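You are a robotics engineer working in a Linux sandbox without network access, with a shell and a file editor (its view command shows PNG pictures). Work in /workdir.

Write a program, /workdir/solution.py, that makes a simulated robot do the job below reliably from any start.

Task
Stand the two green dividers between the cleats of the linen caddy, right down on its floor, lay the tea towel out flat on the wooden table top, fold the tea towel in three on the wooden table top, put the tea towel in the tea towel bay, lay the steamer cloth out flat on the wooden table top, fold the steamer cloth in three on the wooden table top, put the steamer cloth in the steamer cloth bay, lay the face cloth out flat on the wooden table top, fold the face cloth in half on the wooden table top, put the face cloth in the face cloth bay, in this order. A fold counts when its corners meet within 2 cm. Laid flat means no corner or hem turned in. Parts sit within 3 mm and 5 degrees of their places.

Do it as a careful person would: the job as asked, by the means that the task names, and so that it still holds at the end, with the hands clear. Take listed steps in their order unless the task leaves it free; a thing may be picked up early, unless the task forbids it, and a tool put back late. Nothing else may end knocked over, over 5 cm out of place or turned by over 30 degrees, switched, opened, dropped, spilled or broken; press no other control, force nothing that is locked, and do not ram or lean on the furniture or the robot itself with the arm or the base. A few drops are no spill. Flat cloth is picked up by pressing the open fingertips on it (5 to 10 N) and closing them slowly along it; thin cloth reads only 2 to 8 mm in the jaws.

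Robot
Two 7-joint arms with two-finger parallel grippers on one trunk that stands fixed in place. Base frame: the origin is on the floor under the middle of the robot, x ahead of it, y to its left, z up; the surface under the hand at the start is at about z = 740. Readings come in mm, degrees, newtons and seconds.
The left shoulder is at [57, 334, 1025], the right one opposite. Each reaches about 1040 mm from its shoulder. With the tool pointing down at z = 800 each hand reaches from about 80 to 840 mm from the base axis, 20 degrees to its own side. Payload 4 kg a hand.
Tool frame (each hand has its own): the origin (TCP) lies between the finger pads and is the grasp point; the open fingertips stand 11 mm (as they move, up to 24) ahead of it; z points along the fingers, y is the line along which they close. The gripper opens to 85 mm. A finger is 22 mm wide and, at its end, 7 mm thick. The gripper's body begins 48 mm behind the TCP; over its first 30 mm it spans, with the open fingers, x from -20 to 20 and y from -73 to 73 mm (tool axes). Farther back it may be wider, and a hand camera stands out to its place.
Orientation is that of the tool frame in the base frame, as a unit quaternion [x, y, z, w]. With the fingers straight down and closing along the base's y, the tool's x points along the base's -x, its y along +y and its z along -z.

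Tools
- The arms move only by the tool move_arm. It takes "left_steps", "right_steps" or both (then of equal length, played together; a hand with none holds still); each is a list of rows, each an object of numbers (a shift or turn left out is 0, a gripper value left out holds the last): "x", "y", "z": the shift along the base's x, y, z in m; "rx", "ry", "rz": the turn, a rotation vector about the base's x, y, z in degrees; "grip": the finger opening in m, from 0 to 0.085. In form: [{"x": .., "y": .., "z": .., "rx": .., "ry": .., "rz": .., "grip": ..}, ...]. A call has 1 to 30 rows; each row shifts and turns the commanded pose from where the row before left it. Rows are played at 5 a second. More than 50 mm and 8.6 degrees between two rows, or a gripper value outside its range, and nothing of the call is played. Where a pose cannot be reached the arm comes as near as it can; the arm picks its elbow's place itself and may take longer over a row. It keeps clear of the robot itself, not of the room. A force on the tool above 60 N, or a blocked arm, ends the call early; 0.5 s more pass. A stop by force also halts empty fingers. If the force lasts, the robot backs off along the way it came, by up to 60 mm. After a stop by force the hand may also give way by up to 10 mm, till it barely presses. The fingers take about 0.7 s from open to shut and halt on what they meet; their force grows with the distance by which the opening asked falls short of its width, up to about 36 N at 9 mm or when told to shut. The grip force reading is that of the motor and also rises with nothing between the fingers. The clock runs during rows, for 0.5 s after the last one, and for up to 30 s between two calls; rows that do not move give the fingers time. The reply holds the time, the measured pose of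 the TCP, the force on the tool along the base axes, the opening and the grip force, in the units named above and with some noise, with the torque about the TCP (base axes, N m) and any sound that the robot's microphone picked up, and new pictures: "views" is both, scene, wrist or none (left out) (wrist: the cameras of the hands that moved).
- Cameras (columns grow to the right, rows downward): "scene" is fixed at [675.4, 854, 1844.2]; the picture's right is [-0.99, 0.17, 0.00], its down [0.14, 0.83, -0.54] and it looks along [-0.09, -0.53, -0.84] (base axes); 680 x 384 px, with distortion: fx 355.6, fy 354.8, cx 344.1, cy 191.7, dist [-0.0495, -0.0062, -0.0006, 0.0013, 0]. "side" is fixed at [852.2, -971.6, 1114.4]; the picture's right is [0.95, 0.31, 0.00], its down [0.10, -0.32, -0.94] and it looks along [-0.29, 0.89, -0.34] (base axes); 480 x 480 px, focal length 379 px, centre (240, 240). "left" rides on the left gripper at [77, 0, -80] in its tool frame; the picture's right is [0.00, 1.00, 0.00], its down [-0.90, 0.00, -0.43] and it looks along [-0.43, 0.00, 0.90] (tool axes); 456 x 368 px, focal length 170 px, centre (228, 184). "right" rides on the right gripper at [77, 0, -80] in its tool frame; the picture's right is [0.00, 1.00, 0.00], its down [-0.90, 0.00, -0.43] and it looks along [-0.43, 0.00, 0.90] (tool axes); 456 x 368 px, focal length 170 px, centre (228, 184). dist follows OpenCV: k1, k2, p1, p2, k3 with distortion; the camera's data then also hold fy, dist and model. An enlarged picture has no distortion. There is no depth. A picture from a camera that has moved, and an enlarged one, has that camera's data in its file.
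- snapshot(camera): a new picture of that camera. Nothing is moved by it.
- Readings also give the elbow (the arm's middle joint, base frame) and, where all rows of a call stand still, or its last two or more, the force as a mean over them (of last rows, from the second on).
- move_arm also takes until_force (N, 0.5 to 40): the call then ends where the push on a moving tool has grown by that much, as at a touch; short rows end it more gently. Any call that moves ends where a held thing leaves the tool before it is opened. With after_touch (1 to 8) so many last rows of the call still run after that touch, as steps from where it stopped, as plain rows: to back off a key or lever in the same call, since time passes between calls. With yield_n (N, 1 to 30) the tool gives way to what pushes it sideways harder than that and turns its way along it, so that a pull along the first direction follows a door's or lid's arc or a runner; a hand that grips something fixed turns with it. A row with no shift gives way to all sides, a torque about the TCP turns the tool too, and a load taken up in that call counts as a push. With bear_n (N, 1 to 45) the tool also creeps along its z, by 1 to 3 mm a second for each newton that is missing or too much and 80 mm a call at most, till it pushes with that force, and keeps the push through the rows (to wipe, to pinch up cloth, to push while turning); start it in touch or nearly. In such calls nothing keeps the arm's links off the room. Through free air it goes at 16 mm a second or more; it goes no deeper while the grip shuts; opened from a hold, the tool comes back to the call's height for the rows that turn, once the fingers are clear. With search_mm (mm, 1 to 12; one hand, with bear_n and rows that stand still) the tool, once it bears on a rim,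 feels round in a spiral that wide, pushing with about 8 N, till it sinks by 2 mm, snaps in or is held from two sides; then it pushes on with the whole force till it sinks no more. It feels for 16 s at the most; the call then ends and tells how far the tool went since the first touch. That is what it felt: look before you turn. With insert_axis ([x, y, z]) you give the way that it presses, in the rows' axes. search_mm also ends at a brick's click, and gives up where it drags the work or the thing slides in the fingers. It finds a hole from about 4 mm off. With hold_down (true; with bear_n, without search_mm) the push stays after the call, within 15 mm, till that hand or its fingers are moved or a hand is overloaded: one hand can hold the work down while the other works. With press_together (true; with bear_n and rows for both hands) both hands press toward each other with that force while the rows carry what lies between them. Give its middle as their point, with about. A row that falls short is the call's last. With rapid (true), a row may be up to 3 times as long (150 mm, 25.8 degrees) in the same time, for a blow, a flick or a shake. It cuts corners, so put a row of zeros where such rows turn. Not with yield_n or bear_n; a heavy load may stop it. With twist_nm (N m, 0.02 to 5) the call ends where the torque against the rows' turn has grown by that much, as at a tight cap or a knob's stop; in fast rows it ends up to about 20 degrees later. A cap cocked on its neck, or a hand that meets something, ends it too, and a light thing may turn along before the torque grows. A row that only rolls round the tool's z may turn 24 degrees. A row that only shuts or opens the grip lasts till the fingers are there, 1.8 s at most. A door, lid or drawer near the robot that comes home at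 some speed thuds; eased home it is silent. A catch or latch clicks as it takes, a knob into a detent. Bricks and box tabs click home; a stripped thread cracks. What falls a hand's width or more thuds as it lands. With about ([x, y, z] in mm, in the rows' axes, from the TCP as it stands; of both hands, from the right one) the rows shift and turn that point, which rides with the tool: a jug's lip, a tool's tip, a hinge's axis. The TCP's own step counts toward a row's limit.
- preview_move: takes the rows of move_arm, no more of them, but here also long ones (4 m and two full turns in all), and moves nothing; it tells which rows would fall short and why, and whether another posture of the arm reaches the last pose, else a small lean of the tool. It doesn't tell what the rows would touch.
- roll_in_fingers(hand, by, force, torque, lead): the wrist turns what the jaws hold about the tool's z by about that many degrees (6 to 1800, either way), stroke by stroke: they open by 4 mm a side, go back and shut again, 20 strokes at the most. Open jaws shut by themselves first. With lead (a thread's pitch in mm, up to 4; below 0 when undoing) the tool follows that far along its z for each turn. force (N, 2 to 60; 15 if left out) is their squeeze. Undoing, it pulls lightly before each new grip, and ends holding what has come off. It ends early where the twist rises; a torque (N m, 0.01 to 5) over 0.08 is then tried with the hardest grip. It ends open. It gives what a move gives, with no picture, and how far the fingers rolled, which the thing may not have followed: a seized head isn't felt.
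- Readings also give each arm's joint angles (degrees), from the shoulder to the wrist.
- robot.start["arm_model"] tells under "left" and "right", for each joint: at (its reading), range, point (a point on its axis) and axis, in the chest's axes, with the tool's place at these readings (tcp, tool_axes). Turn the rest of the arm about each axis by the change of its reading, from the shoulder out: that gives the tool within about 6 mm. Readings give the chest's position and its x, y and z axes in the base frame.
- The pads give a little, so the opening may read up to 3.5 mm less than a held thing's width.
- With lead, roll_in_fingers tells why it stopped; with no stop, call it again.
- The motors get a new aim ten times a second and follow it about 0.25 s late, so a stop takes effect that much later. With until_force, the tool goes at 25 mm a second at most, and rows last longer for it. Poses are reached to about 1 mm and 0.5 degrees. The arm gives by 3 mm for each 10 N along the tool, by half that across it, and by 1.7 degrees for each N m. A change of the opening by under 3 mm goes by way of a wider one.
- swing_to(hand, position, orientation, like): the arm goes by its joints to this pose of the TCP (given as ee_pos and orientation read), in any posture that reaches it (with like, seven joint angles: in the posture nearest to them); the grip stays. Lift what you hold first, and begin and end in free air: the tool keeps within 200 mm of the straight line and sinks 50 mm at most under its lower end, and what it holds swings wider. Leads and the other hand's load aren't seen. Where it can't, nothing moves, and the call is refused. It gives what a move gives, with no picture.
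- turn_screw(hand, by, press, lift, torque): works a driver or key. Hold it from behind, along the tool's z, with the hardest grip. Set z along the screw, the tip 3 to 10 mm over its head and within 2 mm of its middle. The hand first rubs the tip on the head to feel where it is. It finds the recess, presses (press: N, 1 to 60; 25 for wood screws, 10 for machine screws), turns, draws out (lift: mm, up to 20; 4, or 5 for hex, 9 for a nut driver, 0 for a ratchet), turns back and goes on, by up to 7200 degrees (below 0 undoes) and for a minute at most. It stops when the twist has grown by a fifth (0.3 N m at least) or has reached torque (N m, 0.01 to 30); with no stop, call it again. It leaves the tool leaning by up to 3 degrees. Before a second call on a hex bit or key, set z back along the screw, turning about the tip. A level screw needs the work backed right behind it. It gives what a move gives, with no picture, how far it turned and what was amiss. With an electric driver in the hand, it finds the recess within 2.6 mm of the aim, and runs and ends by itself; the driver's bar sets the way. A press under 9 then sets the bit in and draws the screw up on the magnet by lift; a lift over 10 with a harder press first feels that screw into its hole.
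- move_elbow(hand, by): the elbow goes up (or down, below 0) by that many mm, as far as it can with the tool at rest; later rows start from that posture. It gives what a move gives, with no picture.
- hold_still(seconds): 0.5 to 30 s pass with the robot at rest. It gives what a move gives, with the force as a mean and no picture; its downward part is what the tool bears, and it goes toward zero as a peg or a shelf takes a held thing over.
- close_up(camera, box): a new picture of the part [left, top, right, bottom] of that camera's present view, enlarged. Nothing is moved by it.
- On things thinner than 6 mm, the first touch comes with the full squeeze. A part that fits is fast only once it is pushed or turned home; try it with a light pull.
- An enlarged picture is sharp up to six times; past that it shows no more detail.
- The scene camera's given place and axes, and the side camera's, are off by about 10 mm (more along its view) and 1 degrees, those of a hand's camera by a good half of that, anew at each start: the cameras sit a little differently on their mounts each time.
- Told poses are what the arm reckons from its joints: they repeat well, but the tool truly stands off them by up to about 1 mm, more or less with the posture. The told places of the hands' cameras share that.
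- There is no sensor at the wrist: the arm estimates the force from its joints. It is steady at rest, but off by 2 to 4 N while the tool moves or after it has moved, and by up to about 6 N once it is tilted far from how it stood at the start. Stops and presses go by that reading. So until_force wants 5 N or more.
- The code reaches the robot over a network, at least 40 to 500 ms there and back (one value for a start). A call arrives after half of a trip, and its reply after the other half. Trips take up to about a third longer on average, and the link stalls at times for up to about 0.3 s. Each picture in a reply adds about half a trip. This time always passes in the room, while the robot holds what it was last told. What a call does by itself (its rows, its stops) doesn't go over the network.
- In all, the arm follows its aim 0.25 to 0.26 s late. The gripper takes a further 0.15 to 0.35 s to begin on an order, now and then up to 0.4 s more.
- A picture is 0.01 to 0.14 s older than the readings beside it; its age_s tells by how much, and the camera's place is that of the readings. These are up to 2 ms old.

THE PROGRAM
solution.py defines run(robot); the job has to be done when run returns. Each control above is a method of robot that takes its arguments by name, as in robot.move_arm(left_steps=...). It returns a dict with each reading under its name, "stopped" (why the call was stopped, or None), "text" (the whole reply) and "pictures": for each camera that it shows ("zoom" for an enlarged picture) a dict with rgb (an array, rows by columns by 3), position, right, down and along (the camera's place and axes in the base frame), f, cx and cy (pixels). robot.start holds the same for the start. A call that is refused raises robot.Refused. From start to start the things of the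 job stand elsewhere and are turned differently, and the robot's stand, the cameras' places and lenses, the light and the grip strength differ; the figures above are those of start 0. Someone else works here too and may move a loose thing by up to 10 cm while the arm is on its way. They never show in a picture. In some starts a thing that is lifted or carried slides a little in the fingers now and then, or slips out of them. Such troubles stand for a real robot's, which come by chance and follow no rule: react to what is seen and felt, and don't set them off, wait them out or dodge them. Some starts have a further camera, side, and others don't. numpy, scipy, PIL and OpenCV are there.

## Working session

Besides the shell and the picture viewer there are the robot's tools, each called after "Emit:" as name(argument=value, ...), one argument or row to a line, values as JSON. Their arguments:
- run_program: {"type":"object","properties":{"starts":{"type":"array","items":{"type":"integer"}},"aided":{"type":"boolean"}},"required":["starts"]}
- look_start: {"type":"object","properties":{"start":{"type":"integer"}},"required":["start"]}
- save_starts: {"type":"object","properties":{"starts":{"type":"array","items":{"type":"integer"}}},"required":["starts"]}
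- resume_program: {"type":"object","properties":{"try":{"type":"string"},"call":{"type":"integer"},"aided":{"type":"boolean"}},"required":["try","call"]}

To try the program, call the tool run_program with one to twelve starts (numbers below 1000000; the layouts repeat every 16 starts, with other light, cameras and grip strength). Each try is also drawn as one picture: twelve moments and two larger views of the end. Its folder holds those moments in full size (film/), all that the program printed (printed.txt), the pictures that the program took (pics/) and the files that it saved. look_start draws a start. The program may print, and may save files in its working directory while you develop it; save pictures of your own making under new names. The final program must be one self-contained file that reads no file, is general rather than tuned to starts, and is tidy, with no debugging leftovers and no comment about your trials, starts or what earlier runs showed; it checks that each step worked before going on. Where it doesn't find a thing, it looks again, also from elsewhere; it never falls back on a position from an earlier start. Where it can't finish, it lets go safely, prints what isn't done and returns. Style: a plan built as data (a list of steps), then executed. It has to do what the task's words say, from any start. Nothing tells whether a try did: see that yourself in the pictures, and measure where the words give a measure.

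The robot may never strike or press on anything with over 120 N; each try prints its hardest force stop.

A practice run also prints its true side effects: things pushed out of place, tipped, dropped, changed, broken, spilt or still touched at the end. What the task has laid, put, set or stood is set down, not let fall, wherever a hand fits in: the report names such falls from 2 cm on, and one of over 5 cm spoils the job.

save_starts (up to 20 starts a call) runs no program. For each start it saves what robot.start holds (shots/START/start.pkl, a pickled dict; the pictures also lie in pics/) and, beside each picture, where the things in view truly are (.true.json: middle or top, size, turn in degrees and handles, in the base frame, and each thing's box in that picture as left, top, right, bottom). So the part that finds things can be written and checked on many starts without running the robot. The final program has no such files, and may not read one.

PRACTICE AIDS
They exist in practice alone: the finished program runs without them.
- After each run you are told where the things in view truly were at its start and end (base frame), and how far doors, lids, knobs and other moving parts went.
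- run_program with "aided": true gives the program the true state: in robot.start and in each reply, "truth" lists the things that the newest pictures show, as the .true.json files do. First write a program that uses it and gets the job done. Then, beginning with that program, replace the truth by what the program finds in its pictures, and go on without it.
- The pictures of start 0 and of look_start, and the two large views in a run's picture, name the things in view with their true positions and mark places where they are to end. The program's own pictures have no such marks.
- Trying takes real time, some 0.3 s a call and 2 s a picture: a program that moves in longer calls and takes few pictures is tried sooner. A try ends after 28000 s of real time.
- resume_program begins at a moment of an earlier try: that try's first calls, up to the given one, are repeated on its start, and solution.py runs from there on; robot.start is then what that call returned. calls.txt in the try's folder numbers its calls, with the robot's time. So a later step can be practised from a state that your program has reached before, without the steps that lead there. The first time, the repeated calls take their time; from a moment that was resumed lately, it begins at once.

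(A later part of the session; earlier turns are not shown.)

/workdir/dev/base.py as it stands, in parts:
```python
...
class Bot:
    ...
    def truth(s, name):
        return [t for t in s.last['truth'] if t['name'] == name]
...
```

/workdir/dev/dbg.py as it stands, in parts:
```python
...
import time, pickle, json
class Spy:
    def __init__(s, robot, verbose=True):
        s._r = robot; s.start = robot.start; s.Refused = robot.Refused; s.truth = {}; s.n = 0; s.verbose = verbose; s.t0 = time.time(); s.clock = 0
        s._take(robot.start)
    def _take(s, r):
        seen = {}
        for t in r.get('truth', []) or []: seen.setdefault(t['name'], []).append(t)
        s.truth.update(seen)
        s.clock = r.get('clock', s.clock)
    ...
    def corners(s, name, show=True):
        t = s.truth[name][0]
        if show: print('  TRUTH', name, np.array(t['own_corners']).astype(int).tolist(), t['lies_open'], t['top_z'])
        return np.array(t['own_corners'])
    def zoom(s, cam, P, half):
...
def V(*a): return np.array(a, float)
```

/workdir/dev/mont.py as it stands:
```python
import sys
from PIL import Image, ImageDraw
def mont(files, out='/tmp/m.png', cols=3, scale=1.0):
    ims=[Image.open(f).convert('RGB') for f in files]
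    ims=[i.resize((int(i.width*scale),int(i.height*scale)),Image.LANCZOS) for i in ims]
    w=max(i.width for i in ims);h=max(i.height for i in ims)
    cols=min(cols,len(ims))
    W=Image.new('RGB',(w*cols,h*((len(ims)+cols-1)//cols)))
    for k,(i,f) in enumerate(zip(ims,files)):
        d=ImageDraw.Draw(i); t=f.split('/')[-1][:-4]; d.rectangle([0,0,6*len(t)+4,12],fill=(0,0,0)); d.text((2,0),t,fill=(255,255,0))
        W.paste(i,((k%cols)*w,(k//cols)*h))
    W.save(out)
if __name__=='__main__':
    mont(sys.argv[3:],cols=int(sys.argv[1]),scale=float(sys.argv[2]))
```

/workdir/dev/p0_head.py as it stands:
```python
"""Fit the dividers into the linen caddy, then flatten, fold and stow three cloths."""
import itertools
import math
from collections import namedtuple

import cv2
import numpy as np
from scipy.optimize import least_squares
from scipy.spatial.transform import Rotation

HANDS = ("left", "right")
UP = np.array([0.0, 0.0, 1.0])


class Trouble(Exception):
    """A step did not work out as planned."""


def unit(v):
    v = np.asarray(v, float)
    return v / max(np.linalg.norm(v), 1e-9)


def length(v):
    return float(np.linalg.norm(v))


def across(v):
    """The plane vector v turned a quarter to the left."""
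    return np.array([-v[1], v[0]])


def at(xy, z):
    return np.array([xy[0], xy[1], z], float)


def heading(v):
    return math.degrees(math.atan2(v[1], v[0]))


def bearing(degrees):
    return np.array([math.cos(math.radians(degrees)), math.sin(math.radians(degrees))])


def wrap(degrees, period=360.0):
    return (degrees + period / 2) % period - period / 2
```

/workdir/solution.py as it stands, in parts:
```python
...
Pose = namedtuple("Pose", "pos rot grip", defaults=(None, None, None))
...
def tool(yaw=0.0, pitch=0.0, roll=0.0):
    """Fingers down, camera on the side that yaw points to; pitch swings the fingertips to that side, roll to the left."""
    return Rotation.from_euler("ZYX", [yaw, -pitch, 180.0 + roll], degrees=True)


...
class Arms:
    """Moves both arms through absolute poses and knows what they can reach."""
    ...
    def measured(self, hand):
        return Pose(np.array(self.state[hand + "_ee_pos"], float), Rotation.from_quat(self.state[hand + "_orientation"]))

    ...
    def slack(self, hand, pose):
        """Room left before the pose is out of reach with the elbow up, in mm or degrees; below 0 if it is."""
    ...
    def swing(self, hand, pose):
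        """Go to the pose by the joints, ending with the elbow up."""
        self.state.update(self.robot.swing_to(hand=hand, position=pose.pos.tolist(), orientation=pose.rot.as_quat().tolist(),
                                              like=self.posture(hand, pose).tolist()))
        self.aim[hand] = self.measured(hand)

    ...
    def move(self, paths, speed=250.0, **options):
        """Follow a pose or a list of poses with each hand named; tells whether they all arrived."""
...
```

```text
truly, at the start (base frame, mm): caddy divider middle [467.0, 26.0, 761.0], turned 18.0 degrees; caddy divider middle [410.0, -64.0, 761.0], turned -6.0 degrees; tea towel middle [318.0, 371.0, 755.0], its own corners [[253.0, 483.0, 766.0], [230.0, 434.0, 744.0], [435.0, 281.0, 741.0], [345.0, 349.0, 761.0]], 27% lying open; wooden table top top [551.0, 150.0, 740.0], turned -90.0 degrees; tea towel bay top [335.0, -260.0, 746.0], turned -90.0 degrees; steamer cloth middle [620.0, 392.0, 762.0], its own corners [[565.0, 442.0, 742.0], [615.0, 334.0, 741.0], [595.0, 339.0, 757.0], [650.0, 480.0, 741.0]], 21% lying open; steamer cloth bay top [488.0, -260.0, 746.0], turned -90.0 degrees; face cloth middle [649.0, 131.0, 758.0], its own corners [[563.0, 165.0, 743.0], [611.0, 76.0, 745.0], [784.0, 76.0, 743.0], [652.0, 231.0, 744.0]], 38% lying open; face cloth bay top [638.0, -260.0, 746.0], turned -90.0 degrees; linen caddy middle [485.0, -260.0, 762.0], turned -90.0 degrees
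truly, at the end (base frame, mm): caddy divider middle [467.0, 26.0, 761.0], turned 18.0 degrees; caddy divider middle [410.0, -64.0, 761.0], turned -6.0 degrees; tea towel middle [318.0, 371.0, 755.0], its own corners [[253.0, 483.0, 766.0], [230.0, 434.0, 744.0], [435.0, 281.0, 741.0], [345.0, 349.0, 761.0]], 27% lying open; wooden table top top [551.0, 150.0, 740.0], turned -90.0 degrees; tea towel bay top [335.0, -260.0, 746.0], turned -90.0 degrees; steamer cloth middle [620.0, 392.0, 762.0], its own corners [[565.0, 442.0, 742.0], [615.0, 334.0, 741.0], [595.0, 339.0, 757.0], [650.0, 480.0, 741.0]], 21% lying open; steamer cloth bay top [488.0, -260.0, 746.0], turned -90.0 degrees; face cloth middle [649.0, 131.0, 758.0], its own corners [[563.0, 165.0, 743.0], [611.0, 76.0, 745.0], [784.0, 76.0, 743.0], [652.0, 231.0, 744.0]], 38% lying open; face cloth bay top [638.0, -260.0, 746.0], turned -90.0 degrees; linen caddy middle [485.0, -260.0, 762.0], turned -90.0 degrees
  #1 t=9.2 real=15 swing_to 0  L [520.1, 399.8, 1130.1] F[0.5, 0.7, 0.4] o85.2/0 j[-8, 10, 4, 82, -4, 74, 12]
  #2 t=17.5 real=30 swing_to 0  R [519.9, -249.7, 1130.3] F[-1.1, -0.2, -0.8] o85.2/0 j[13, 10, 1, 82, 3, 74, -12]
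  #6 t=20.4 real=38 move_arm 2 {'rapid': True} L [393.9, 360.4, 949.7] F[0.1, 1.3, -1.8] o85.2/0 j[-6, -1, 2, 132, -4, 29, 11] | R [444.9, -260.5, 950.0] F[-1.7, -0.6, 0.0] o85.2/0 j[14, 6, 0, 124, 8, 31, -20]
  #9 t=24.0 real=45 move_arm 5 {'rapid': True} L [434.7, 360.6, 999.6] F[-0.5, 0.9, 0.4] o85.2/0 j[23, 13, 34, 102, -8, 67, -86] | R [485.6, -260.3, 999.8] F[-1.3, -0.7, 0.6] o85.2/0 j[-26, 28, -54, 90, 24, 73, 69]
  #12 t=27.7 real=54 move_arm 7 {'rapid': True} L [434.5, 360.0, 931.2] F[-1.0, 0.0, 0.3] o85.2/0 j[39, 79, 126, 111, -65, 118, -175] | R [484.0, -259.6, 932.9] F[-1.4, 0.1, -2.0] o85.2/0 j[-27, 82, -120, 99, 76, 117, 175]
     ! right hand out of reach, approached as far as the arm can: row 7 (row 7: joint 6, 7 at its end (1 is at the shoulder); short by 3.0 mm and 7.0 degrees)
  #15 t=29.4 real=58 move_arm 5 {'rapid': True} L [433.5, 360.9, 930.9] F[-0.5, 0.4, 0.1] o85.2/0 j[39, 79, 126, 111, -64, 117, -175] | R [482.9, -259.4, 932.7] F[-1.8, -0.7, -0.9] o85.2/0 j[-27, 82, -120, 99, 76, 117, 175]
     ! left hand out of reach, approached as far as the arm can: row 1 (row 1: joint 6, 7 at its end (1 is at the shoulder); short by 14.0 mm and 20.0 degrees)
     ! right hand out of reach, approached as far as the arm can: row 1 (row 1: joint 6, 7 at its end (1 is at the shoulder); short by 14.0 mm and 21.0 degrees)
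  #18 t=31.1 real=65 move_arm 13  R [481.8, -257.6, 931.4] F[-2.1, -0.1, -0.3] o85.2/0 j[-27, 82, -120, 99, 76, 117, 175]
     ! right hand out of reach, approached as far as the arm can: row 1 (row 1: joint 6, 7 at its end (1 is at the shoulder); short by 13.0 mm and 8.0 degrees)
  #21 t=36.7 real=76 move_arm 20  R [418.0, -199.9, 829.3] F[-1.4, -0.1, -0.7] o85.2/0 j[-26, 60, -80, 115, 65, 70, 8]

start 27: the program ran to its end; ended at 43 s after 23 calls; force stops 0; side effects: none; picture: runs/004_start27/film.png
truly, at the start (base frame, mm): caddy divider middle [557.0, 190.0, 761.0], turned 170.0 degrees; caddy divider middle [445.0, 60.0, 761.0], turned -4.0 degrees; tea towel middle [313.0, 431.0, 757.0], its own corners [[309.0, 552.0, 759.0], [256.0, 518.0, 743.0], [401.0, 314.0, 741.0], [330.0, 435.0, 781.0]], 24% lying open; wooden table top top [551.0, 250.0, 740.0], turned -90.0 degrees; tea towel bay top [334.0, -160.0, 746.0], turned -90.0 degrees; steamer cloth middle [615.0, 507.0, 759.0], its own corners [[549.0, 548.0, 741.0], [629.0, 462.0, 741.0], [576.0, 481.0, 763.0], [584.0, 613.0, 741.0]], 25% lying open; steamer cloth bay top [488.0, -160.0, 746.0], turned -90.0 degrees; face cloth middle [657.0, 286.0, 759.0], its own corners [[581.0, 334.0, 745.0], [617.0, 237.0, 743.0], [786.0, 216.0, 743.0], [669.0, 384.0, 744.0]], 36% lying open; face cloth bay top [638.0, -160.0, 746.0], turned -90.0 degrees; linen caddy middle [484.0, -160.0, 762.0], turned -90.0 degrees
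truly, at the end (base frame, mm): caddy divider middle [557.0, 190.0, 761.0], turned 170.0 degrees; caddy divider middle [445.0, 60.0, 761.0], turned -4.0 degrees; tea towel middle [313.0, 431.0, 757.0], its own corners [[309.0, 552.0, 759.0], [256.0, 518.0, 743.0], [401.0, 314.0, 741.0], [330.0, 435.0, 781.0]], 24% lying open; wooden table top top [551.0, 250.0, 740.0], turned -90.0 degrees; tea towel bay top [334.0, -160.0, 746.0], turned -90.0 degrees; steamer cloth middle [615.0, 507.0, 759.0], its own corners [[549.0, 548.0, 741.0], [629.0, 462.0, 741.0], [576.0, 481.0, 763.0], [584.0, 613.0, 741.0]], 25% lying open; steamer cloth bay top [488.0, -160.0, 746.0], turned -90.0 degrees; face cloth middle [657.0, 286.0, 759.0], its own corners [[581.0, 334.0, 745.0], [617.0, 237.0, 743.0], [786.0, 216.0, 743.0], [669.0, 384.0, 744.0]], 36% lying open; face cloth bay top [638.0, -160.0, 746.0], turned -90.0 degrees; linen caddy middle [484.0, -160.0, 762.0], turned -90.0 degrees
  #1 t=9.2 real=16 swing_to 0  L [519.8, 399.8, 1130.5] F[-1.9, 0.5, 0.1] o85.2/0 j[-13, 10, -3, 82, -2, 74, 10]
  #2 t=17.6 real=31 swing_to 0  R [520.3, -249.9, 1130.3] F[-1.0, 0.4, -0.5] o85.2/0 j[13, 10, 1, 82, 3, 74, -12]
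  #6 t=21.9 real=41 move_arm 2 {'rapid': True} L [394.7, 459.3, 949.7] F[0.5, 0.4, -0.9] o85.2/0 j[-26, 3, 4, 128, -19, 33, 44] | R [443.7, -159.5, 949.8] F[-0.5, -0.4, 0.2] o85.2/0 j[29, 11, -3, 118, 19, 35, -46]
  #9 t=26.6 real=50 move_arm 5 {'rapid': True} L [433.7, 460.1, 999.2] F[-0.1, -0.4, -0.3] o85.2/0 j[24, 20, 59, 100, -18, 70, -60] | R [484.1, -160.3, 1000.1] F[-0.5, 0.0, -0.2] o85.2/0 j[-17, 39, -70, 85, 37, 81, 46]
  #12 t=31.0 real=59 move_arm 7 {'rapid': True} L [433.9, 460.3, 929.6] F[-0.3, -0.4, -1.7] o85.2/0 j[29, 67, 111, 108, -61, 101, -174] | R [483.5, -159.9, 929.8] F[0.5, 0.7, 1.6] o85.2/0 j[-14, 80, -116, 94, 78, 114, 176]
  #15 t=34.0 real=66 move_arm 4 {'rapid': True} L [433.5, 461.1, 923.1] F[-1.6, 2.2, -0.6] o85.2/0 j[23, 80, 123, 108, -68, 117, -175] | R [482.5, -159.7, 928.6] F[-0.2, 0.0, 0.7] o85.2/0 j[-13, 82, -119, 94, 80, 117, 175]
     ! left hand out of reach, approached as far as the arm can: row 1 (row 1: joint 6, 7 at its end (1 is at the shoulder); short by 11.0 mm and 16.0 degrees)
     ! right hand out of reach, approached as far as the arm can: row 1 (row 1: joint 6, 7 at its end (1 is at the shoulder); short by 16.0 mm and 24.0 degrees)
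  #18 t=36.0 real=72 move_arm 12  R [480.8, -157.9, 928.4] F[0.2, 0.7, 0.0] o85.2/0 j[-12, 82, -118, 94, 79, 117, 175]
     ! right hand out of reach, approached as far as the arm can: row 1 (row 1: joint 6, 7 at its end (1 is at the shoulder); short by 14.0 mm and 8.0 degrees)
  #21 t=42.1 real=85 move_arm 21  R [415.7, -99.1, 829.0] F[-0.1, -0.3, -0.4] o85.2/0 j[-9, 59, -75, 107, 62, 69, 2]

start 28: the program ran to its end; ended at 34 s after 23 calls; force stops 0; side effects: none; picture: runs/004_start28/film.png
truly, at the start (base frame, mm): caddy divider middle [500.0, 235.0, 761.0], turned -41.0 degrees; caddy divider middle [514.0, 47.0, 761.0], turned 6.0 degrees; tea towel middle [434.0, 511.0, 754.0], its own corners [[380.0, 633.0, 752.0], [349.0, 571.0, 744.0], [565.0, 404.0, 746.0], [565.0, 483.0, 741.0]], 29% lying open; wooden table top top [651.0, 250.0, 740.0], turned -90.0 degrees; tea towel bay top [434.0, -160.0, 746.0], turned -90.0 degrees; steamer cloth middle [704.0, 533.0, 754.0], its own corners [[633.0, 580.0, 741.0], [685.0, 458.0, 742.0], [772.0, 465.0, 741.0], [691.0, 650.0, 741.0]], 36% lying open; steamer cloth bay top [588.0, -160.0, 746.0], turned -90.0 degrees; face cloth middle [792.0, 263.0, 758.0], its own corners [[708.0, 308.0, 743.0], [746.0, 214.0, 743.0], [930.0, 203.0, 743.0], [810.0, 356.0, 743.0]], 37% lying open; face cloth bay top [738.0, -160.0, 746.0], turned -90.0 degrees; orange t-shirt middle [455.0, -544.0, 777.0], its own corners (two of the hem, then the upper outer ends) [[385.0, -546.0, 747.0], [446.0, -547.0, 746.0], [485.0, -641.0, 746.0], [398.0, -466.0, 751.0]], the middle of its top edge [540.0, -543.0, 748.0], 19% lying open; washing basket middle [553.0, -555.0, 777.0], turned -90.0 degrees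; orange t-shirt middle [657.0, -563.0, 778.0], its own corners (two of the hem, then the upper outer ends) [[641.0, -606.0, 746.0], [644.0, -540.0, 746.0], [640.0, -473.0, 746.0], [696.0, -621.0, 746.0]], the middle of its top edge [661.0, -526.0, 793.0], 18% lying open
truly, at the end (base frame, mm): caddy divider middle [500.0, 235.0, 761.0], turned -41.0 degrees; caddy divider middle [514.0, 47.0, 761.0], turned 6.0 degrees; tea towel middle [434.0, 511.0, 754.0], its own corners [[380.0, 633.0, 752.0], [349.0, 571.0, 744.0], [565.0, 404.0, 746.0], [565.0, 483.0, 741.0]], 29% lying open; wooden table top top [651.0, 250.0, 740.0], turned -90.0 degrees; tea towel bay top [434.0, -160.0, 746.0], turned -90.0 degrees; steamer cloth middle [704.0, 533.0, 754.0], its own corners [[633.0, 580.0, 741.0], [685.0, 458.0, 742.0], [772.0, 465.0, 741.0], [691.0, 650.0, 741.0]], 36% lying open; steamer cloth bay top [588.0, -160.0, 746.0], turned -90.0 degrees; face cloth middle [792.0, 263.0, 758.0], its own corners [[708.0, 308.0, 743.0], [746.0, 214.0, 743.0], [930.0, 203.0, 743.0], [810.0, 356.0, 743.0]], 37% lying open; face cloth bay top [738.0, -160.0, 746.0], turned -90.0 degrees; linen caddy middle [584.0, -160.0, 762.0], turned -90.0 degrees
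  #1 t=8.1 real=18 swing_to 0  L [519.9, 400.0, 1130.2] F[-0.2, -0.6, -0.4] o85.2/0 j[-10, 10, 1, 82, -3, 74, 12]
  #2 t=15.3 real=32 swing_to 0  R [519.7, -249.7, 1130.1] F[1.6, 0.0, 0.4] o85.2/0 j[14, 10, 2, 82, 2, 74, -12]
  #6 t=17.6 real=40 move_arm 2 {'rapid': True} L [494.3, 460.2, 951.0] F[-1.3, -0.9, 0.0] o85.2/0 j[-21, 14, 1, 113, -14, 35, 32] | R [544.3, -160.5, 950.3] F[1.5, 0.5, -0.8] o85.2/0 j[25, 22, 2, 102, 12, 39, -32]
  #9 t=20.8 real=47 move_arm 5 {'rapid': True} L [533.9, 459.7, 1000.8] F[-1.7, -0.5, 1.1] o85.2/0 j[18, 35, 59, 81, -30, 81, -59] | R [584.2, -160.9, 1001.1] F[0.8, 0.7, -0.5] o85.2/0 j[-7, 46, -57, 65, 37, 87, 58]
  #12 t=25.4 real=60 move_arm 7 {'rapid': True} L [533.3, 460.2, 934.7] F[0.3, -0.1, 0.3] o85.2/0 j[22, 78, 118, 89, -78, 117, -175] | R [582.7, -160.4, 937.6] F[1.9, 0.6, 0.5] o85.2/0 j[-9, 81, -116, 72, 89, 117, 175]
     ! left hand out of reach, approached as far as the arm can: row 7 (row 7: joint 6, 7 at its end (1 is at the shoulder); short by 5.0 mm and 12.0 degrees)
     ! right hand out of reach, approached as far as the arm can: row 7 (row 7: joint 6, 7 at its end (1 is at the shoulder); short by 8.0 mm and 19.0 degrees)
  #15 t=27.0 real=65 move_arm 5 {'rapid': True} L [532.5, 460.9, 933.8] F[-0.4, -0.5, 0.0] o85.2/0 j[22, 78, 118, 89, -78, 117, -175] | R [582.7, -160.4, 937.6] F[1.5, 0.4, 0.1] o85.2/0 j[-9, 81, -116, 72, 89, 117, 175]
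     ! left hand out of reach, approached as far as the arm can: row 1 (row 1: joint 6, 7 at its end (1 is at the shoulder); short by 14.0 mm and 22.0 degrees)
     ! right hand out of reach, approached as far as the arm can: row 1 (row 1: joint 6, 7 at its end (1 is at the shoulder); short by 16.0 mm and 24.0 degrees)
  #18 t=28.5 real=70 move_arm 15  R [581.4, -159.9, 937.5] F[1.9, 0.0, 0.2] o85.2/0 j[-10, 81, -116, 73, 89, 117, 175]
     ! right hand out of reach, approached as far as the arm can: row 1 (row 1: joint 6, 7 at its end (1 is at the shoulder); short by 13.0 mm and 8.0 degrees)
  #21 t=33.5 real=80 move_arm 18  R [517.2, -101.3, 829.4] F[0.9, 0.0, 0.3] o85.2/0 j[-9, 68, -78, 89, 67, 80, 15]

start 29: the program ran to its end; ended at 39 s after 23 calls; force stops 0; side effects: none; picture: runs/004_start29/film.png
truly, at the start (base frame, mm): caddy divider middle [454.0, 80.0, 761.0], turned 8.0 degrees; caddy divider middle [485.0, -13.0, 761.0], turned -6.0 degrees; tea towel middle [366.0, 446.0, 756.0], its own corners [[348.0, 567.0, 756.0], [299.0, 521.0, 741.0], [483.0, 382.0, 742.0], [366.0, 420.0, 769.0]], 23% lying open; wooden table top top [601.0, 200.0, 740.0], turned -90.0 degrees; tea towel bay top [384.0, -210.0, 746.0], turned -90.0 degrees; steamer cloth middle [637.0, 481.0, 758.0], its own corners [[610.0, 534.0, 741.0], [598.0, 427.0, 741.0], [681.0, 400.0, 741.0], [688.0, 586.0, 741.0]], 30% lying open; steamer cloth bay top [538.0, -210.0, 746.0], turned -90.0 degrees; face cloth middle [680.0, 220.0, 759.0], its own corners [[611.0, 290.0, 743.0], [625.0, 191.0, 743.0], [776.0, 112.0, 743.0], [718.0, 311.0, 744.0]], 37% lying open; face cloth bay top [688.0, -210.0, 746.0], turned -90.0 degrees; linen caddy middle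 [534.0, -210.0, 762.0], turned -90.0 degrees
truly, at the end (base frame, mm): caddy divider middle [454.0, 80.0, 761.0], turned 8.0 degrees; caddy divider middle [485.0, -13.0, 761.0], turned -6.0 degrees; tea towel middle [366.0, 446.0, 756.0], its own corners [[348.0, 567.0, 756.0], [299.0, 521.0, 741.0], [483.0, 382.0, 742.0], [366.0, 420.0, 769.0]], 23% lying open; wooden table top top [601.0, 200.0, 740.0], turned -90.0 degrees; tea towel bay top [384.0, -210.0, 746.0], turned -90.0 degrees; steamer cloth middle [637.0, 481.0, 758.0], its own corners [[610.0, 534.0, 741.0], [598.0, 427.0, 741.0], [681.0, 400.0, 741.0], [688.0, 586.0, 741.0]], 30% lying open; steamer cloth bay top [538.0, -210.0, 746.0], turned -90.0 degrees; face cloth middle [680.0, 220.0, 759.0], its own corners [[611.0, 290.0, 743.0], [625.0, 191.0, 743.0], [776.0, 112.0, 743.0], [718.0, 311.0, 744.0]], 37% lying open; face cloth bay top [688.0, -210.0, 746.0], turned -90.0 degrees; linen caddy middle [534.0, -210.0, 762.0], turned -90.0 degrees
  #1 t=7.5 real=13 swing_to 0  L [519.6, 400.1, 1130.4] F[0.7, -0.2, -1.3] o85.2/0 j[-14, 10, -4, 82, -2, 73, 11]
  #2 t=16.2 real=28 swing_to 0  R [519.8, -250.4, 1130.1] F[-0.3, -0.2, -1.4] o85.2/0 j[13, 10, 2, 82, 3, 73, -12]
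  #6 t=19.6 real=37 move_arm 2 {'rapid': True} L [444.4, 409.7, 950.7] F[0.5, -0.2, -1.5] o85.2/0 j[-19, 7, -3, 123, -10, 31, 23] | R [493.8, -209.7, 949.8] F[-0.3, -1.7, -0.6] o85.2/0 j[20, 14, 0, 114, 12, 35, -28]
  #9 t=23.4 real=45 move_arm 5 {'rapid': True} L [484.3, 409.5, 999.7] F[0.2, 1.4, -1.2] o85.2/0 j[26, 25, 54, 93, -21, 73, -69] | R [534.5, -209.9, 1000.2] F[-1.2, -0.2, -0.4] o85.2/0 j[-17, 38, -58, 79, 32, 80, 60]
  #12 t=28.3 real=57 move_arm 7 {'rapid': True} L [482.9, 410.8, 932.1] F[-0.6, 2.6, -0.5] o85.2/0 j[30, 79, 122, 101, -71, 118, -175] | R [533.6, -209.3, 935.3] F[1.1, -0.7, 0.7] o85.2/0 j[-18, 81, -117, 86, 82, 117, 175]
     ! left hand out of reach, approached as far as the arm can: row 7 (row 7: joint 6, 7 at its end (1 is at the shoulder); short by 3.0 mm and 6.0 degrees)
     ! right hand out of reach, approached as far as the arm can: row 7 (row 7: joint 6, 7 at its end (1 is at the shoulder); short by 5.0 mm and 13.0 degrees)
  #15 t=30.4 real=63 move_arm 5 {'rapid': True} L [482.9, 411.5, 931.4] F[-0.3, 1.7, -0.4] o85.2/0 j[30, 79, 121, 101, -71, 117, -175] | R [532.4, -208.5, 934.4] F[-0.6, 0.0, 0.9] o85.2/0 j[-18, 81, -117, 86, 82, 117, 176]
     ! left hand out of reach, approached as far as the arm can: row 1 (row 1: joint 6, 7 at its end (1 is at the shoulder); short by 14.0 mm and 21.0 degrees)
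     ! right hand out of reach, approached as far as the arm can: row 1 (row 1: joint 6, 7 at its end (1 is at the shoulder); short by 15.0 mm and 22.0 degrees)
  #18 t=32.6 real=69 move_arm 14  R [531.2, -208.0, 934.1] F[0.5, -0.8, 0.6] o85.2/0 j[-18, 81, -117, 87, 82, 117, 175]
     ! right hand out of reach, approached as far as the arm can: row 1 (row 1: joint 6, 7 at its end (1 is at the shoulder); short by 12.0 mm and 8.0 degrees)
  #21 t=38.2 real=81 move_arm 19  R [466.3, -149.3, 830.1] F[-0.4, 0.2, -0.2] o85.2/0 j[-17, 63, -78, 102, 65, 74, 11]
```

```bash
cd /workdir; ls runs runs/004_start0; for d in runs/004*; do echo $d $(stat -c %y $d/solution.py $d/printed.txt | cut -c12-19) $(tail -1 $d/printed.txt | cut -c1-30); done
```

```text
runs:
002_start0
003_start0
003_start3
003_start5
004_start0
004_start1
004_start2
004_start26
004_start27
004_start28
004_start29
004_start3
004_start4
004_start5
004_start6
004_start9

runs/004_start0:
cal.pkl
calls.txt
film
film.png
pics
printed.txt
solution.py
runs/004_start0 19:04:00 19:05:08 #21 t=33.0 real=67 move_arm
runs/004_start1 19:03:18 19:04:34 #21 t=32.2 real=76 move_arm
runs/004_start2 19:03:15 19:04:31 #21 t=33.3 real=74 move_arm
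runs/004_start26 19:04:03 19:05:20 #21 t=36.7 real=76 move_arm
runs/004_start27 19:04:01 19:05:28 #21 t=42.1 real=85 move_arm
runs/004_start28 19:03:19 19:04:40 #21 t=33.5 real=80 move_arm
runs/004_start29 19:04:04 19:05:26 #21 t=38.2 real=81 move_arm
runs/004_start3 19:03:19 19:04:38 #21 t=34.6 real=77 move_arm
runs/004_start4 19:04:06 19:05:24 #21 t=36.8 real=77 move_arm
runs/004_start5 19:03:12 19:04:34 #21 t=35.6 real=80 move_arm
runs/004_start6 19:04:04 19:05:10 #21 t=29.2 real=65 move_arm
runs/004_start9 19:03:16 19:04:31 #21 t=33.5 real=74 move_arm
```

```bash
cd /workdir; ls runs/004_start0/pics/*.png | xargs -n1 basename | tr '\n' ' '; python3 dev/mont.py 4 1 runs/004_start0/pics/{003_left,004_right,008_right,011_right,023_zoom}.png runs/004_start1/pics/{003_left,011_right,023_zoom}.png; python3 -c "
import pickle
for s in (26,27,28,29): print(s, __import__('os').path.exists(f'runs/004_start{s}/pics/000_side.png'))"
```

```text
000_left.png 000_right.png 000_scene.png 000_side.png 005_left.png 006_right.png 007_scene.png 009_left.png 010_right.png 012_left.png 013_right.png 016_left.png 017_right.png 019_left.png 020_right.png 022_right.png 023_zoom.png 026_right.png 027_zoom.png 26 True
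27 True
28 True
29 TrueTraceback (most recent call last):
  File "/workdir/dev/mont.py", line 14, in <module>
    mont(sys.argv[3:],cols=int(sys.argv[1]),scale=float(sys.argv[2]))
    ~~~~^^^^^^^^^^^^^^^^^^^^^^^^^^^^^^^^^^^^^^^^^^^^^^^^^^^^^^^^^^^^^
  File "/workdir/dev/mont.py", line 4, in mont
    ims=[Image.open(f).convert('RGB') for f in files]
         ~~~~~~~~~~^^^
    fp = builtins.open(filename, "rb")
FileNotFoundError: [Errno 2] No such file or directory: 'runs/004_start0/pics/003_left.png'
```

View /tmp/m.png

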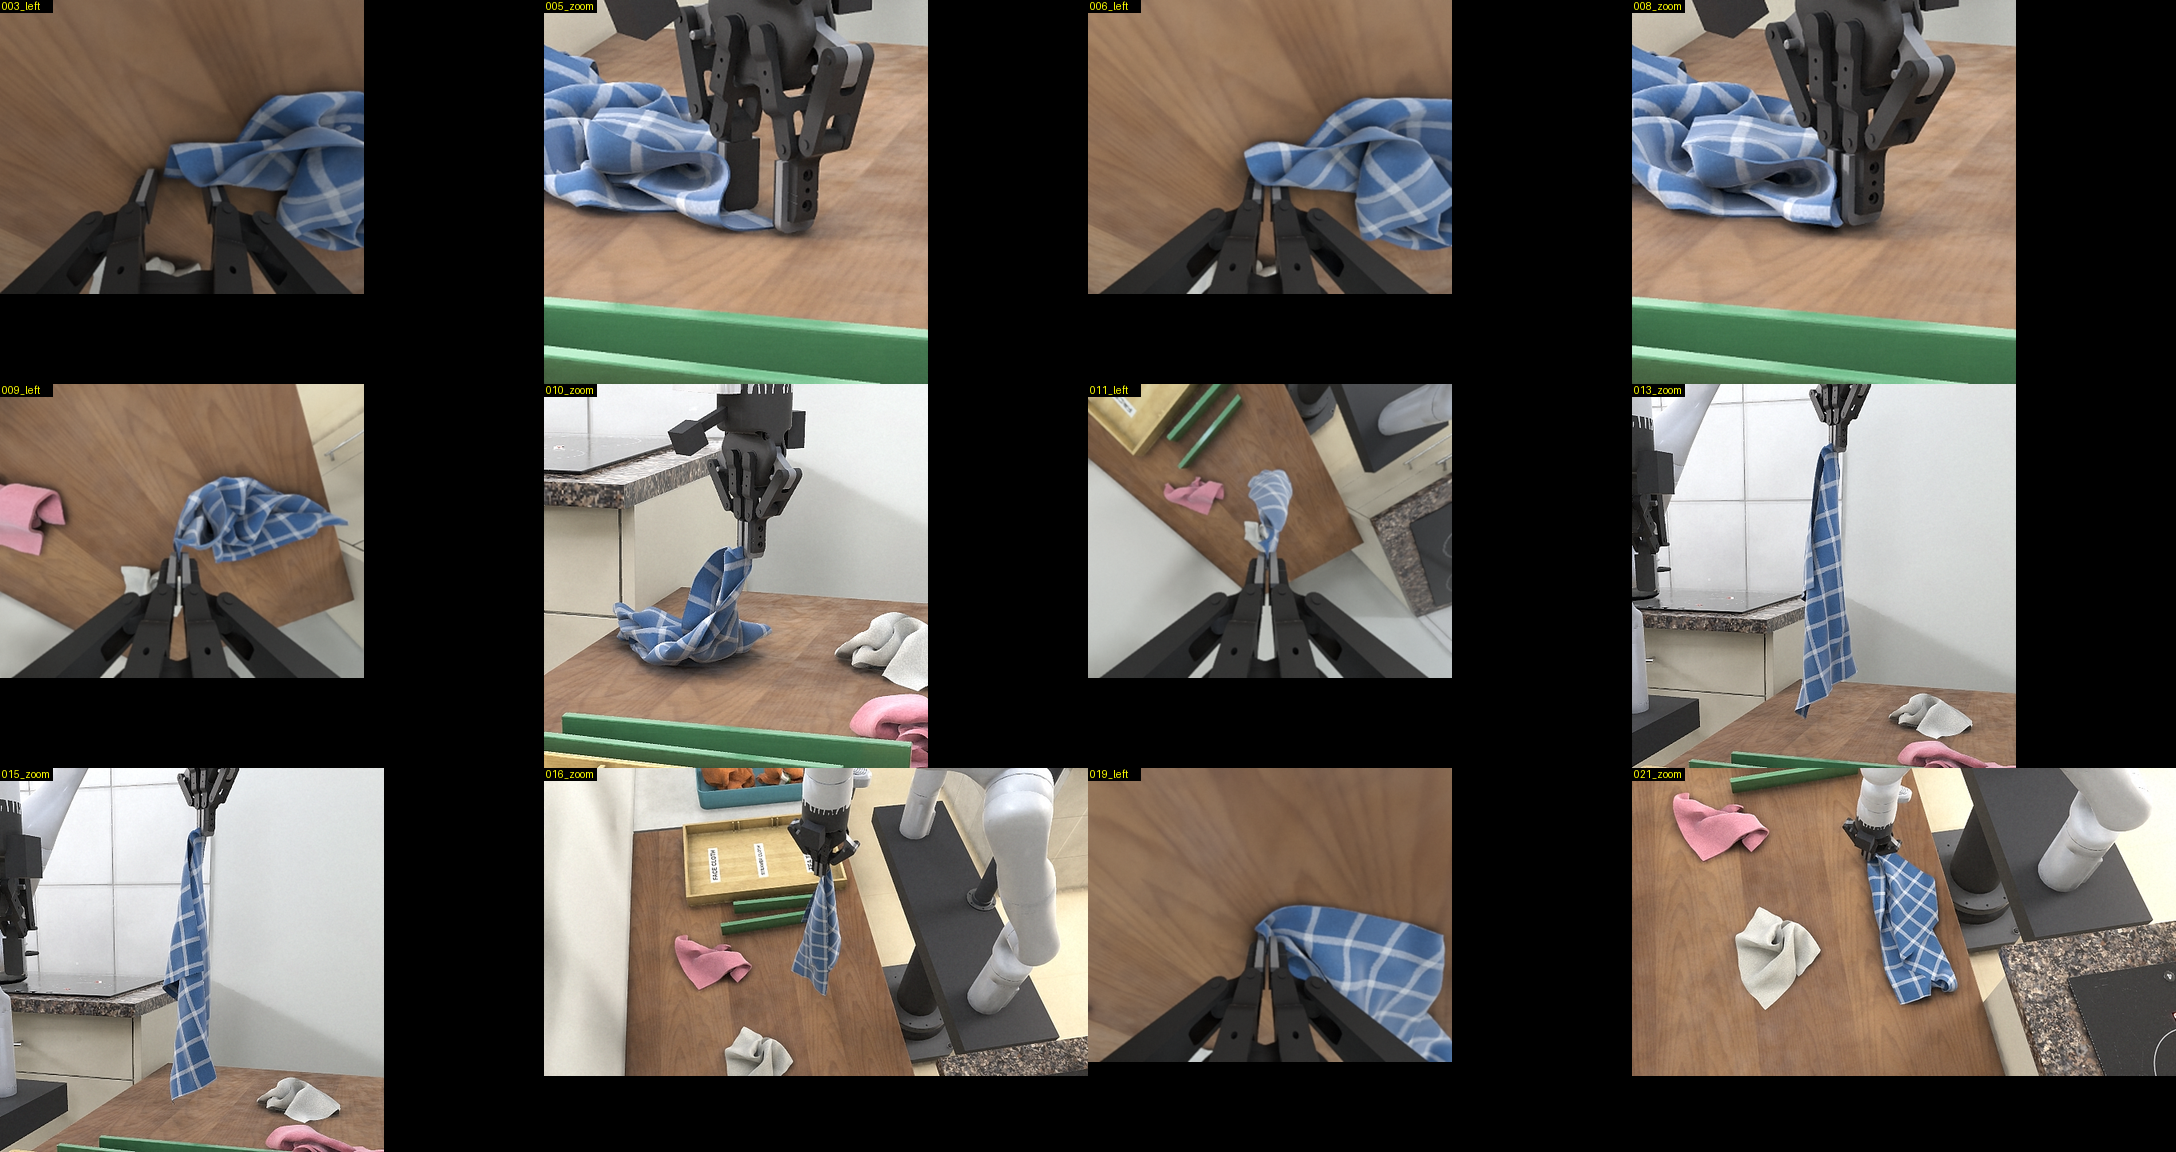

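```bash
cd /workdir; rm /tmp/m.png; python3 dev/mont.py 3 1 runs/004_start0/pics/{005_left,006_right,010_right,013_right,026_right,027_zoom}.png
```

```text
(no output)
```

View /tmp/m.png

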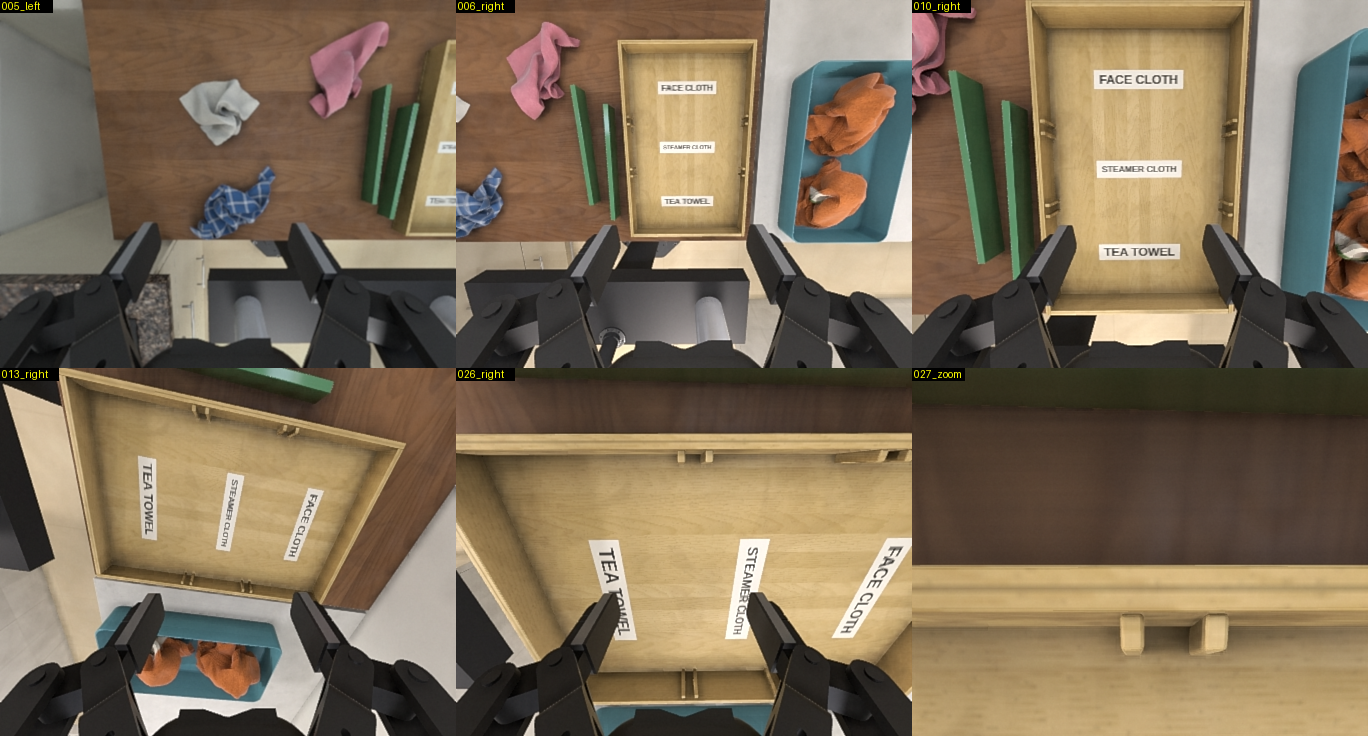

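```bash
cd /workdir; python3 - <<'E'
s=open('dev/dbg.py').read()
s=s.replace("class Spy:","import os, builtins\n_LOG = open('log.txt', 'w', buffering=1)\ndef print(*a, **k): builtins.print(*a, **k, file=_LOG)\ndef say(*a): builtins.print(*a); print(*a)\nclass Spy:")
open('dev/dbg.py','w').write(s)
E
cat > dev/e4.py <<'E'
TZ = 740.0
def stance(a, hand, xy, z, closing, yaws=None):
    """Least tilted reachable pose with the fingertips' middle at xy, z, closing along this heading."""
    best = None
    az = heading(np.array(xy) - a.shoulder[hand][:2])
    for yaw in yaws or (closing + 90, closing - 90):
        for pitch in (0, 8, -8, 16, -16, 24, -24, 32, 40):
            R = tool(yaw, pitch)
            P = Pose(at(xy, z + 11 * abs(math.sin(math.radians(pitch)))) - 24 * R.apply(UP), R)
            if a.slack(hand, P) > 0:
                c = abs(pitch) + 0.05 * abs(wrap(yaw - az))
                if best is None or c < best[0]: best = (c, P, yaw, pitch)
                break
    return best
def twist(a, h, P):
    return wrap(heading(P.rot.apply([0, -1, 0])) - 90 - heading(P.pos - a.shoulder[h]))
def travel(a, goals, z=880, speed=250):
    paths = {}
    for h, G in goals.items():
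        S = a.aim[h]
        t0, t1 = twist(a, h, S), twist(a, h, G)
        m = (S.pos + G.pos) / 2; m[2] = max(m[2], z)
        R = Rotation.concatenate([S.rot, G.rot]).mean() if abs(t0 - t1) < 150 else tool(heading(m - a.shoulder[h]) + (t0 + t1) / 2, 10)
        paths[h] = [Pose(at(S.pos, max(S.pos[2], min(z, G.pos[2])))), Pose(m, R, G.grip), G]
    return a.move(paths, speed)
def up(P, dz, grip=None): return Pose(P.pos + dz * UP, P.rot, grip)
def pinch(a, poses, w, high=8, step=6):
    travel(a, {h: up(P, 70, w) for h, P in poses.items()})
    a.move({h: up(P, high) for h, P in poses.items()}, 150)
    a.move({h: [Pose()] * 3 for h in poses}, bear_n=7)
    gs = list(np.arange(w - step, 2.9, -step)) + [0, 0]
    a.move({h: [Pose(a.aim[h].pos + [0.02 * (k + 1), 0, 0], None, float(g)) for k, g in enumerate(gs)] + [Pose(grip=0.0)] for h in poses}, bear_n=7)
def dividers(robot, a):
    c = np.array(robot.truth['linen caddy'][0]['centre'])
    for d, off in zip(sorted(DIV, key=lambda d: -d['centre'][1]), (68.5, -61.5)):
        yaw = wrap(d['yaw'] - 35, 180) + 35
        _, P, yaw, pitch = stance(a, 'right', d['centre'][:2], 760, 0, [yaw])
        travel(a, {'right': up(P, 60, 24)})
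        a.move({'right': [P, Pose(grip=0.0)]}, 120)
        G = Rotation.from_euler('z', 90 - yaw, degrees=True) * P.rot
        Q = Pose(V(c[0] + off, c[1], 766) - 24 * G.apply(UP), G)
        a.move({'right': [up(P, 62), up(Q, 56)]})
        a.move({'right': up(Q, 43)}, 60)
        a.move({'right': up(Q, -3)}, 25, until_force=10)
        print('INSERT', a.measured('right').pos - Q.pos)
        a.move({'right': [Pose(grip=30.0), up(Q, 90)]})
def look(robot, a, xy):
    R = tool(0, 15)
    travel(a, {'left': Pose(at(xy, 1120) - [90, 0, 0], R, 85.0), 'right': Pose(V(470, -250, 950), tool(0, 10))})
    robot.close_up(camera='left', box=[86, 0, 370, 229])
def hang_lay(robot, a, name, k, start, end, L):
    c = robot.corners(name); m = np.array(robot.truth[name][0]['centre'])
    d = unit((m - c[k])[:2])
    _, P, yaw, pitch = stance(a, 'left', c[k][:2] + 12 * d, TZ, heading(d))
    pinch(a, {'left': P}, 36, 20 if name == 'face cloth' else 10)
    u = unit(end - start)
    yaw1 = wrap(yaw + heading(-u) - heading(d))
    if abs(yaw1) > 100: yaw1 = wrap(yaw1, 180)
    def pose(xy, z):
        az = heading(xy - a.shoulder['left'][:2]); lean = np.interp(z, [900, 1250], [0, 40]) + max(0, length(xy - a.shoulder['left'][:2]) - 690) / 4
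        R = Rotation.from_rotvec(-at(across(bearing(az)), 0) * lean, degrees=True) * tool(yaw1)
        return Pose(at(xy, z) - 24 * R.apply(UP), R)
    a.move({'left': [up(P, 120), pose((P.pos[:2] + start) / 2, TZ + L * 0.8), pose(start, TZ + L + 25)]})
    a.move({'left': [Pose()] * 2 + [pose(start + (end - start) * s, TZ + z) for s, z in ((0.05, L - 10), (0.25, L * 0.72), (0.8, L * 0.15), (0.95, 22), (1, 10))] + [Pose(grip=25.0), pose(end + 25 * u, TZ + 14), pose(end + 30 * u, TZ + 80)]}, 200)
SIZE = {'tea towel': (240, 380), 'steamer cloth': (250, 250), 'face cloth': (240, 240)}
def exposed(robot, name):
    c = robot.corners(name); m = np.array(robot.truth[name][0]['centre'])
    return int(np.argmax([length((q - m)[:2]) - 2 * (q[2] - 741) - 0.2 * max(0, q[0] - 750) for q in c]))
def spread(robot, a, name, i, j, near, edge, W, L):
    c = robot.corners(name); m = np.array(robot.truth[name][0]['centre'])
    if c[i][1] < c[j][1]: i, j = j, i
    poses, yaws = {}, {}
    for h, k, final in (('left', i, -45), ('right', j, 45)):
        d = unit((m - c[k])[:2])
        _, poses[h], yaw, _ = stance(a, h, c[k][:2] + 12 * d, TZ, heading(d))
        yaws[h] = wrap(yaw + final - heading(d))
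        if abs(yaws[h]) > 100: yaws[h] = wrap(yaws[h], 180)
    pinch(a, poses, 36, 20 if name == 'face cloth' else 10)
    yc = edge + 40 + W / 2
    def pair(x, z, gap):
        out = {}
        for h, s in (('left', 1), ('right', -1)):
            xy = V(x, yc + s * gap / 2)
            az = heading(xy - a.shoulder[h][:2]); lean = np.interp(z, [900, 1250], [0, 40]) + max(0, length(xy - a.shoulder[h][:2]) - 660) / 4
            R = Rotation.from_rotvec(-at(across(bearing(az)), 0) * lean, degrees=True) * tool(yaws[h])
            out[h] = Pose(at(xy, z) - 24 * R.apply(UP), R)
        return out
    def play(seq, speed=250, **k): return a.move({h: [s[h] for s in seq] for h in HANDS}, speed, **k)
    x0, x1 = near + 25, near + 25 + L + 40
    play([{h: up(P, 120) for h, P in poses.items()}, pair(x1 - 50, TZ + L, W - 90), pair(x1, TZ + L + 40, W - 70)])
    robot.zoom('scene', V(x1, yc, TZ + L / 2), 300)
    play([pair(x1, TZ + L + 40, W + 60)], 40, until_force=5)
    gap = length(a.aim['left'].pos + 24 * a.aim['left'].rot.apply(UP) - a.aim['right'].pos - 24 * a.aim['right'].rot.apply(UP))
    robot.zoom('scene', V(x1, yc, TZ + L / 2), 300)
    c = robot.corners(name); say('GAP', round(gap), [round(length(c[k] - c[k - 1])) for k in range(4)])
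    gap -= 6
    play([pair(x1 + (x0 - x1) * s, TZ + z, gap) for s, z in ((0.05, L - 10), (0.25, L * 0.72), (0.8, L * 0.15), (0.95, 22), (1, 9))], 200)
    robot.zoom('side', V(x0, yc - gap / 2, TZ), 70)
    play([{h: Pose(grip=22.0) for h in HANDS}, pair(x0 - 28, TZ + 7, gap + 20), pair(x0 - 35, TZ + 80, gap + 20)], 100)
    look(robot, a, V(near + L / 2, yc))
    c = robot.corners(name); say('LAID', robot.truth[name][0]['lies_open'], [round(length(c[k] - c[k - 1])) for k in range(4)])
def run(robot):
    global DIV
    say(os.getcwd())
    robot = Spy(robot)
    a = Arms(robot)
    for h, y in (('left', 400), ('right', -250)):
        a.swing(h, Pose(V(520, y, 1100), tool(0, 15)))
    robot.snapshot(camera='left'); robot.snapshot(camera='right')
    DIV = robot.truth['caddy divider']
    T = robot.truth['wooden table top'][0]['top']; near = T[0] - 337; edge = T[1] - 252
    dividers(robot, a)
    travel(a, {'right': Pose(V(470, -250, 950), tool(0, 10))})
    names = ['tea towel', 'steamer cloth', 'face cloth']
    name = names[int(abs(robot.start['left_ee_pos'][0] * 10)) % 3]
    say(name)
    others = [n for n in ('steamer cloth', 'tea towel', 'face cloth') if n != name]
    for n, y in zip(others, (770, 640)):
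        L = math.hypot(*SIZE[n])
        hang_lay(robot, a, n, exposed(robot, n), V(near + 60 + L, edge + y), V(near + 60, edge + y), L)
    look(robot, a, V(near + 300, edge + 500))
    W, L = SIZE[name]; D = math.hypot(W, L)
    k = exposed(robot, name)
    hang_lay(robot, a, name, k, V(near + 170, edge + 50), V(near + 170, edge + 50 + D), D)
    look(robot, a, V(near + 170, edge + 260))
    c = robot.corners(name)
    if name == 'tea towel': j = k ^ 1
    else: j = max(((k + 1) % 4, (k - 1) % 4), key=lambda j: abs(c[j][0] - near - 170))
    spread(robot, a, name, k, j, near, edge, W, L)
E
cat dev/p0_head.py dev/p1_arms.py dev/dbg.py dev/e4.py > solution.py
```

```text
(no output)
```

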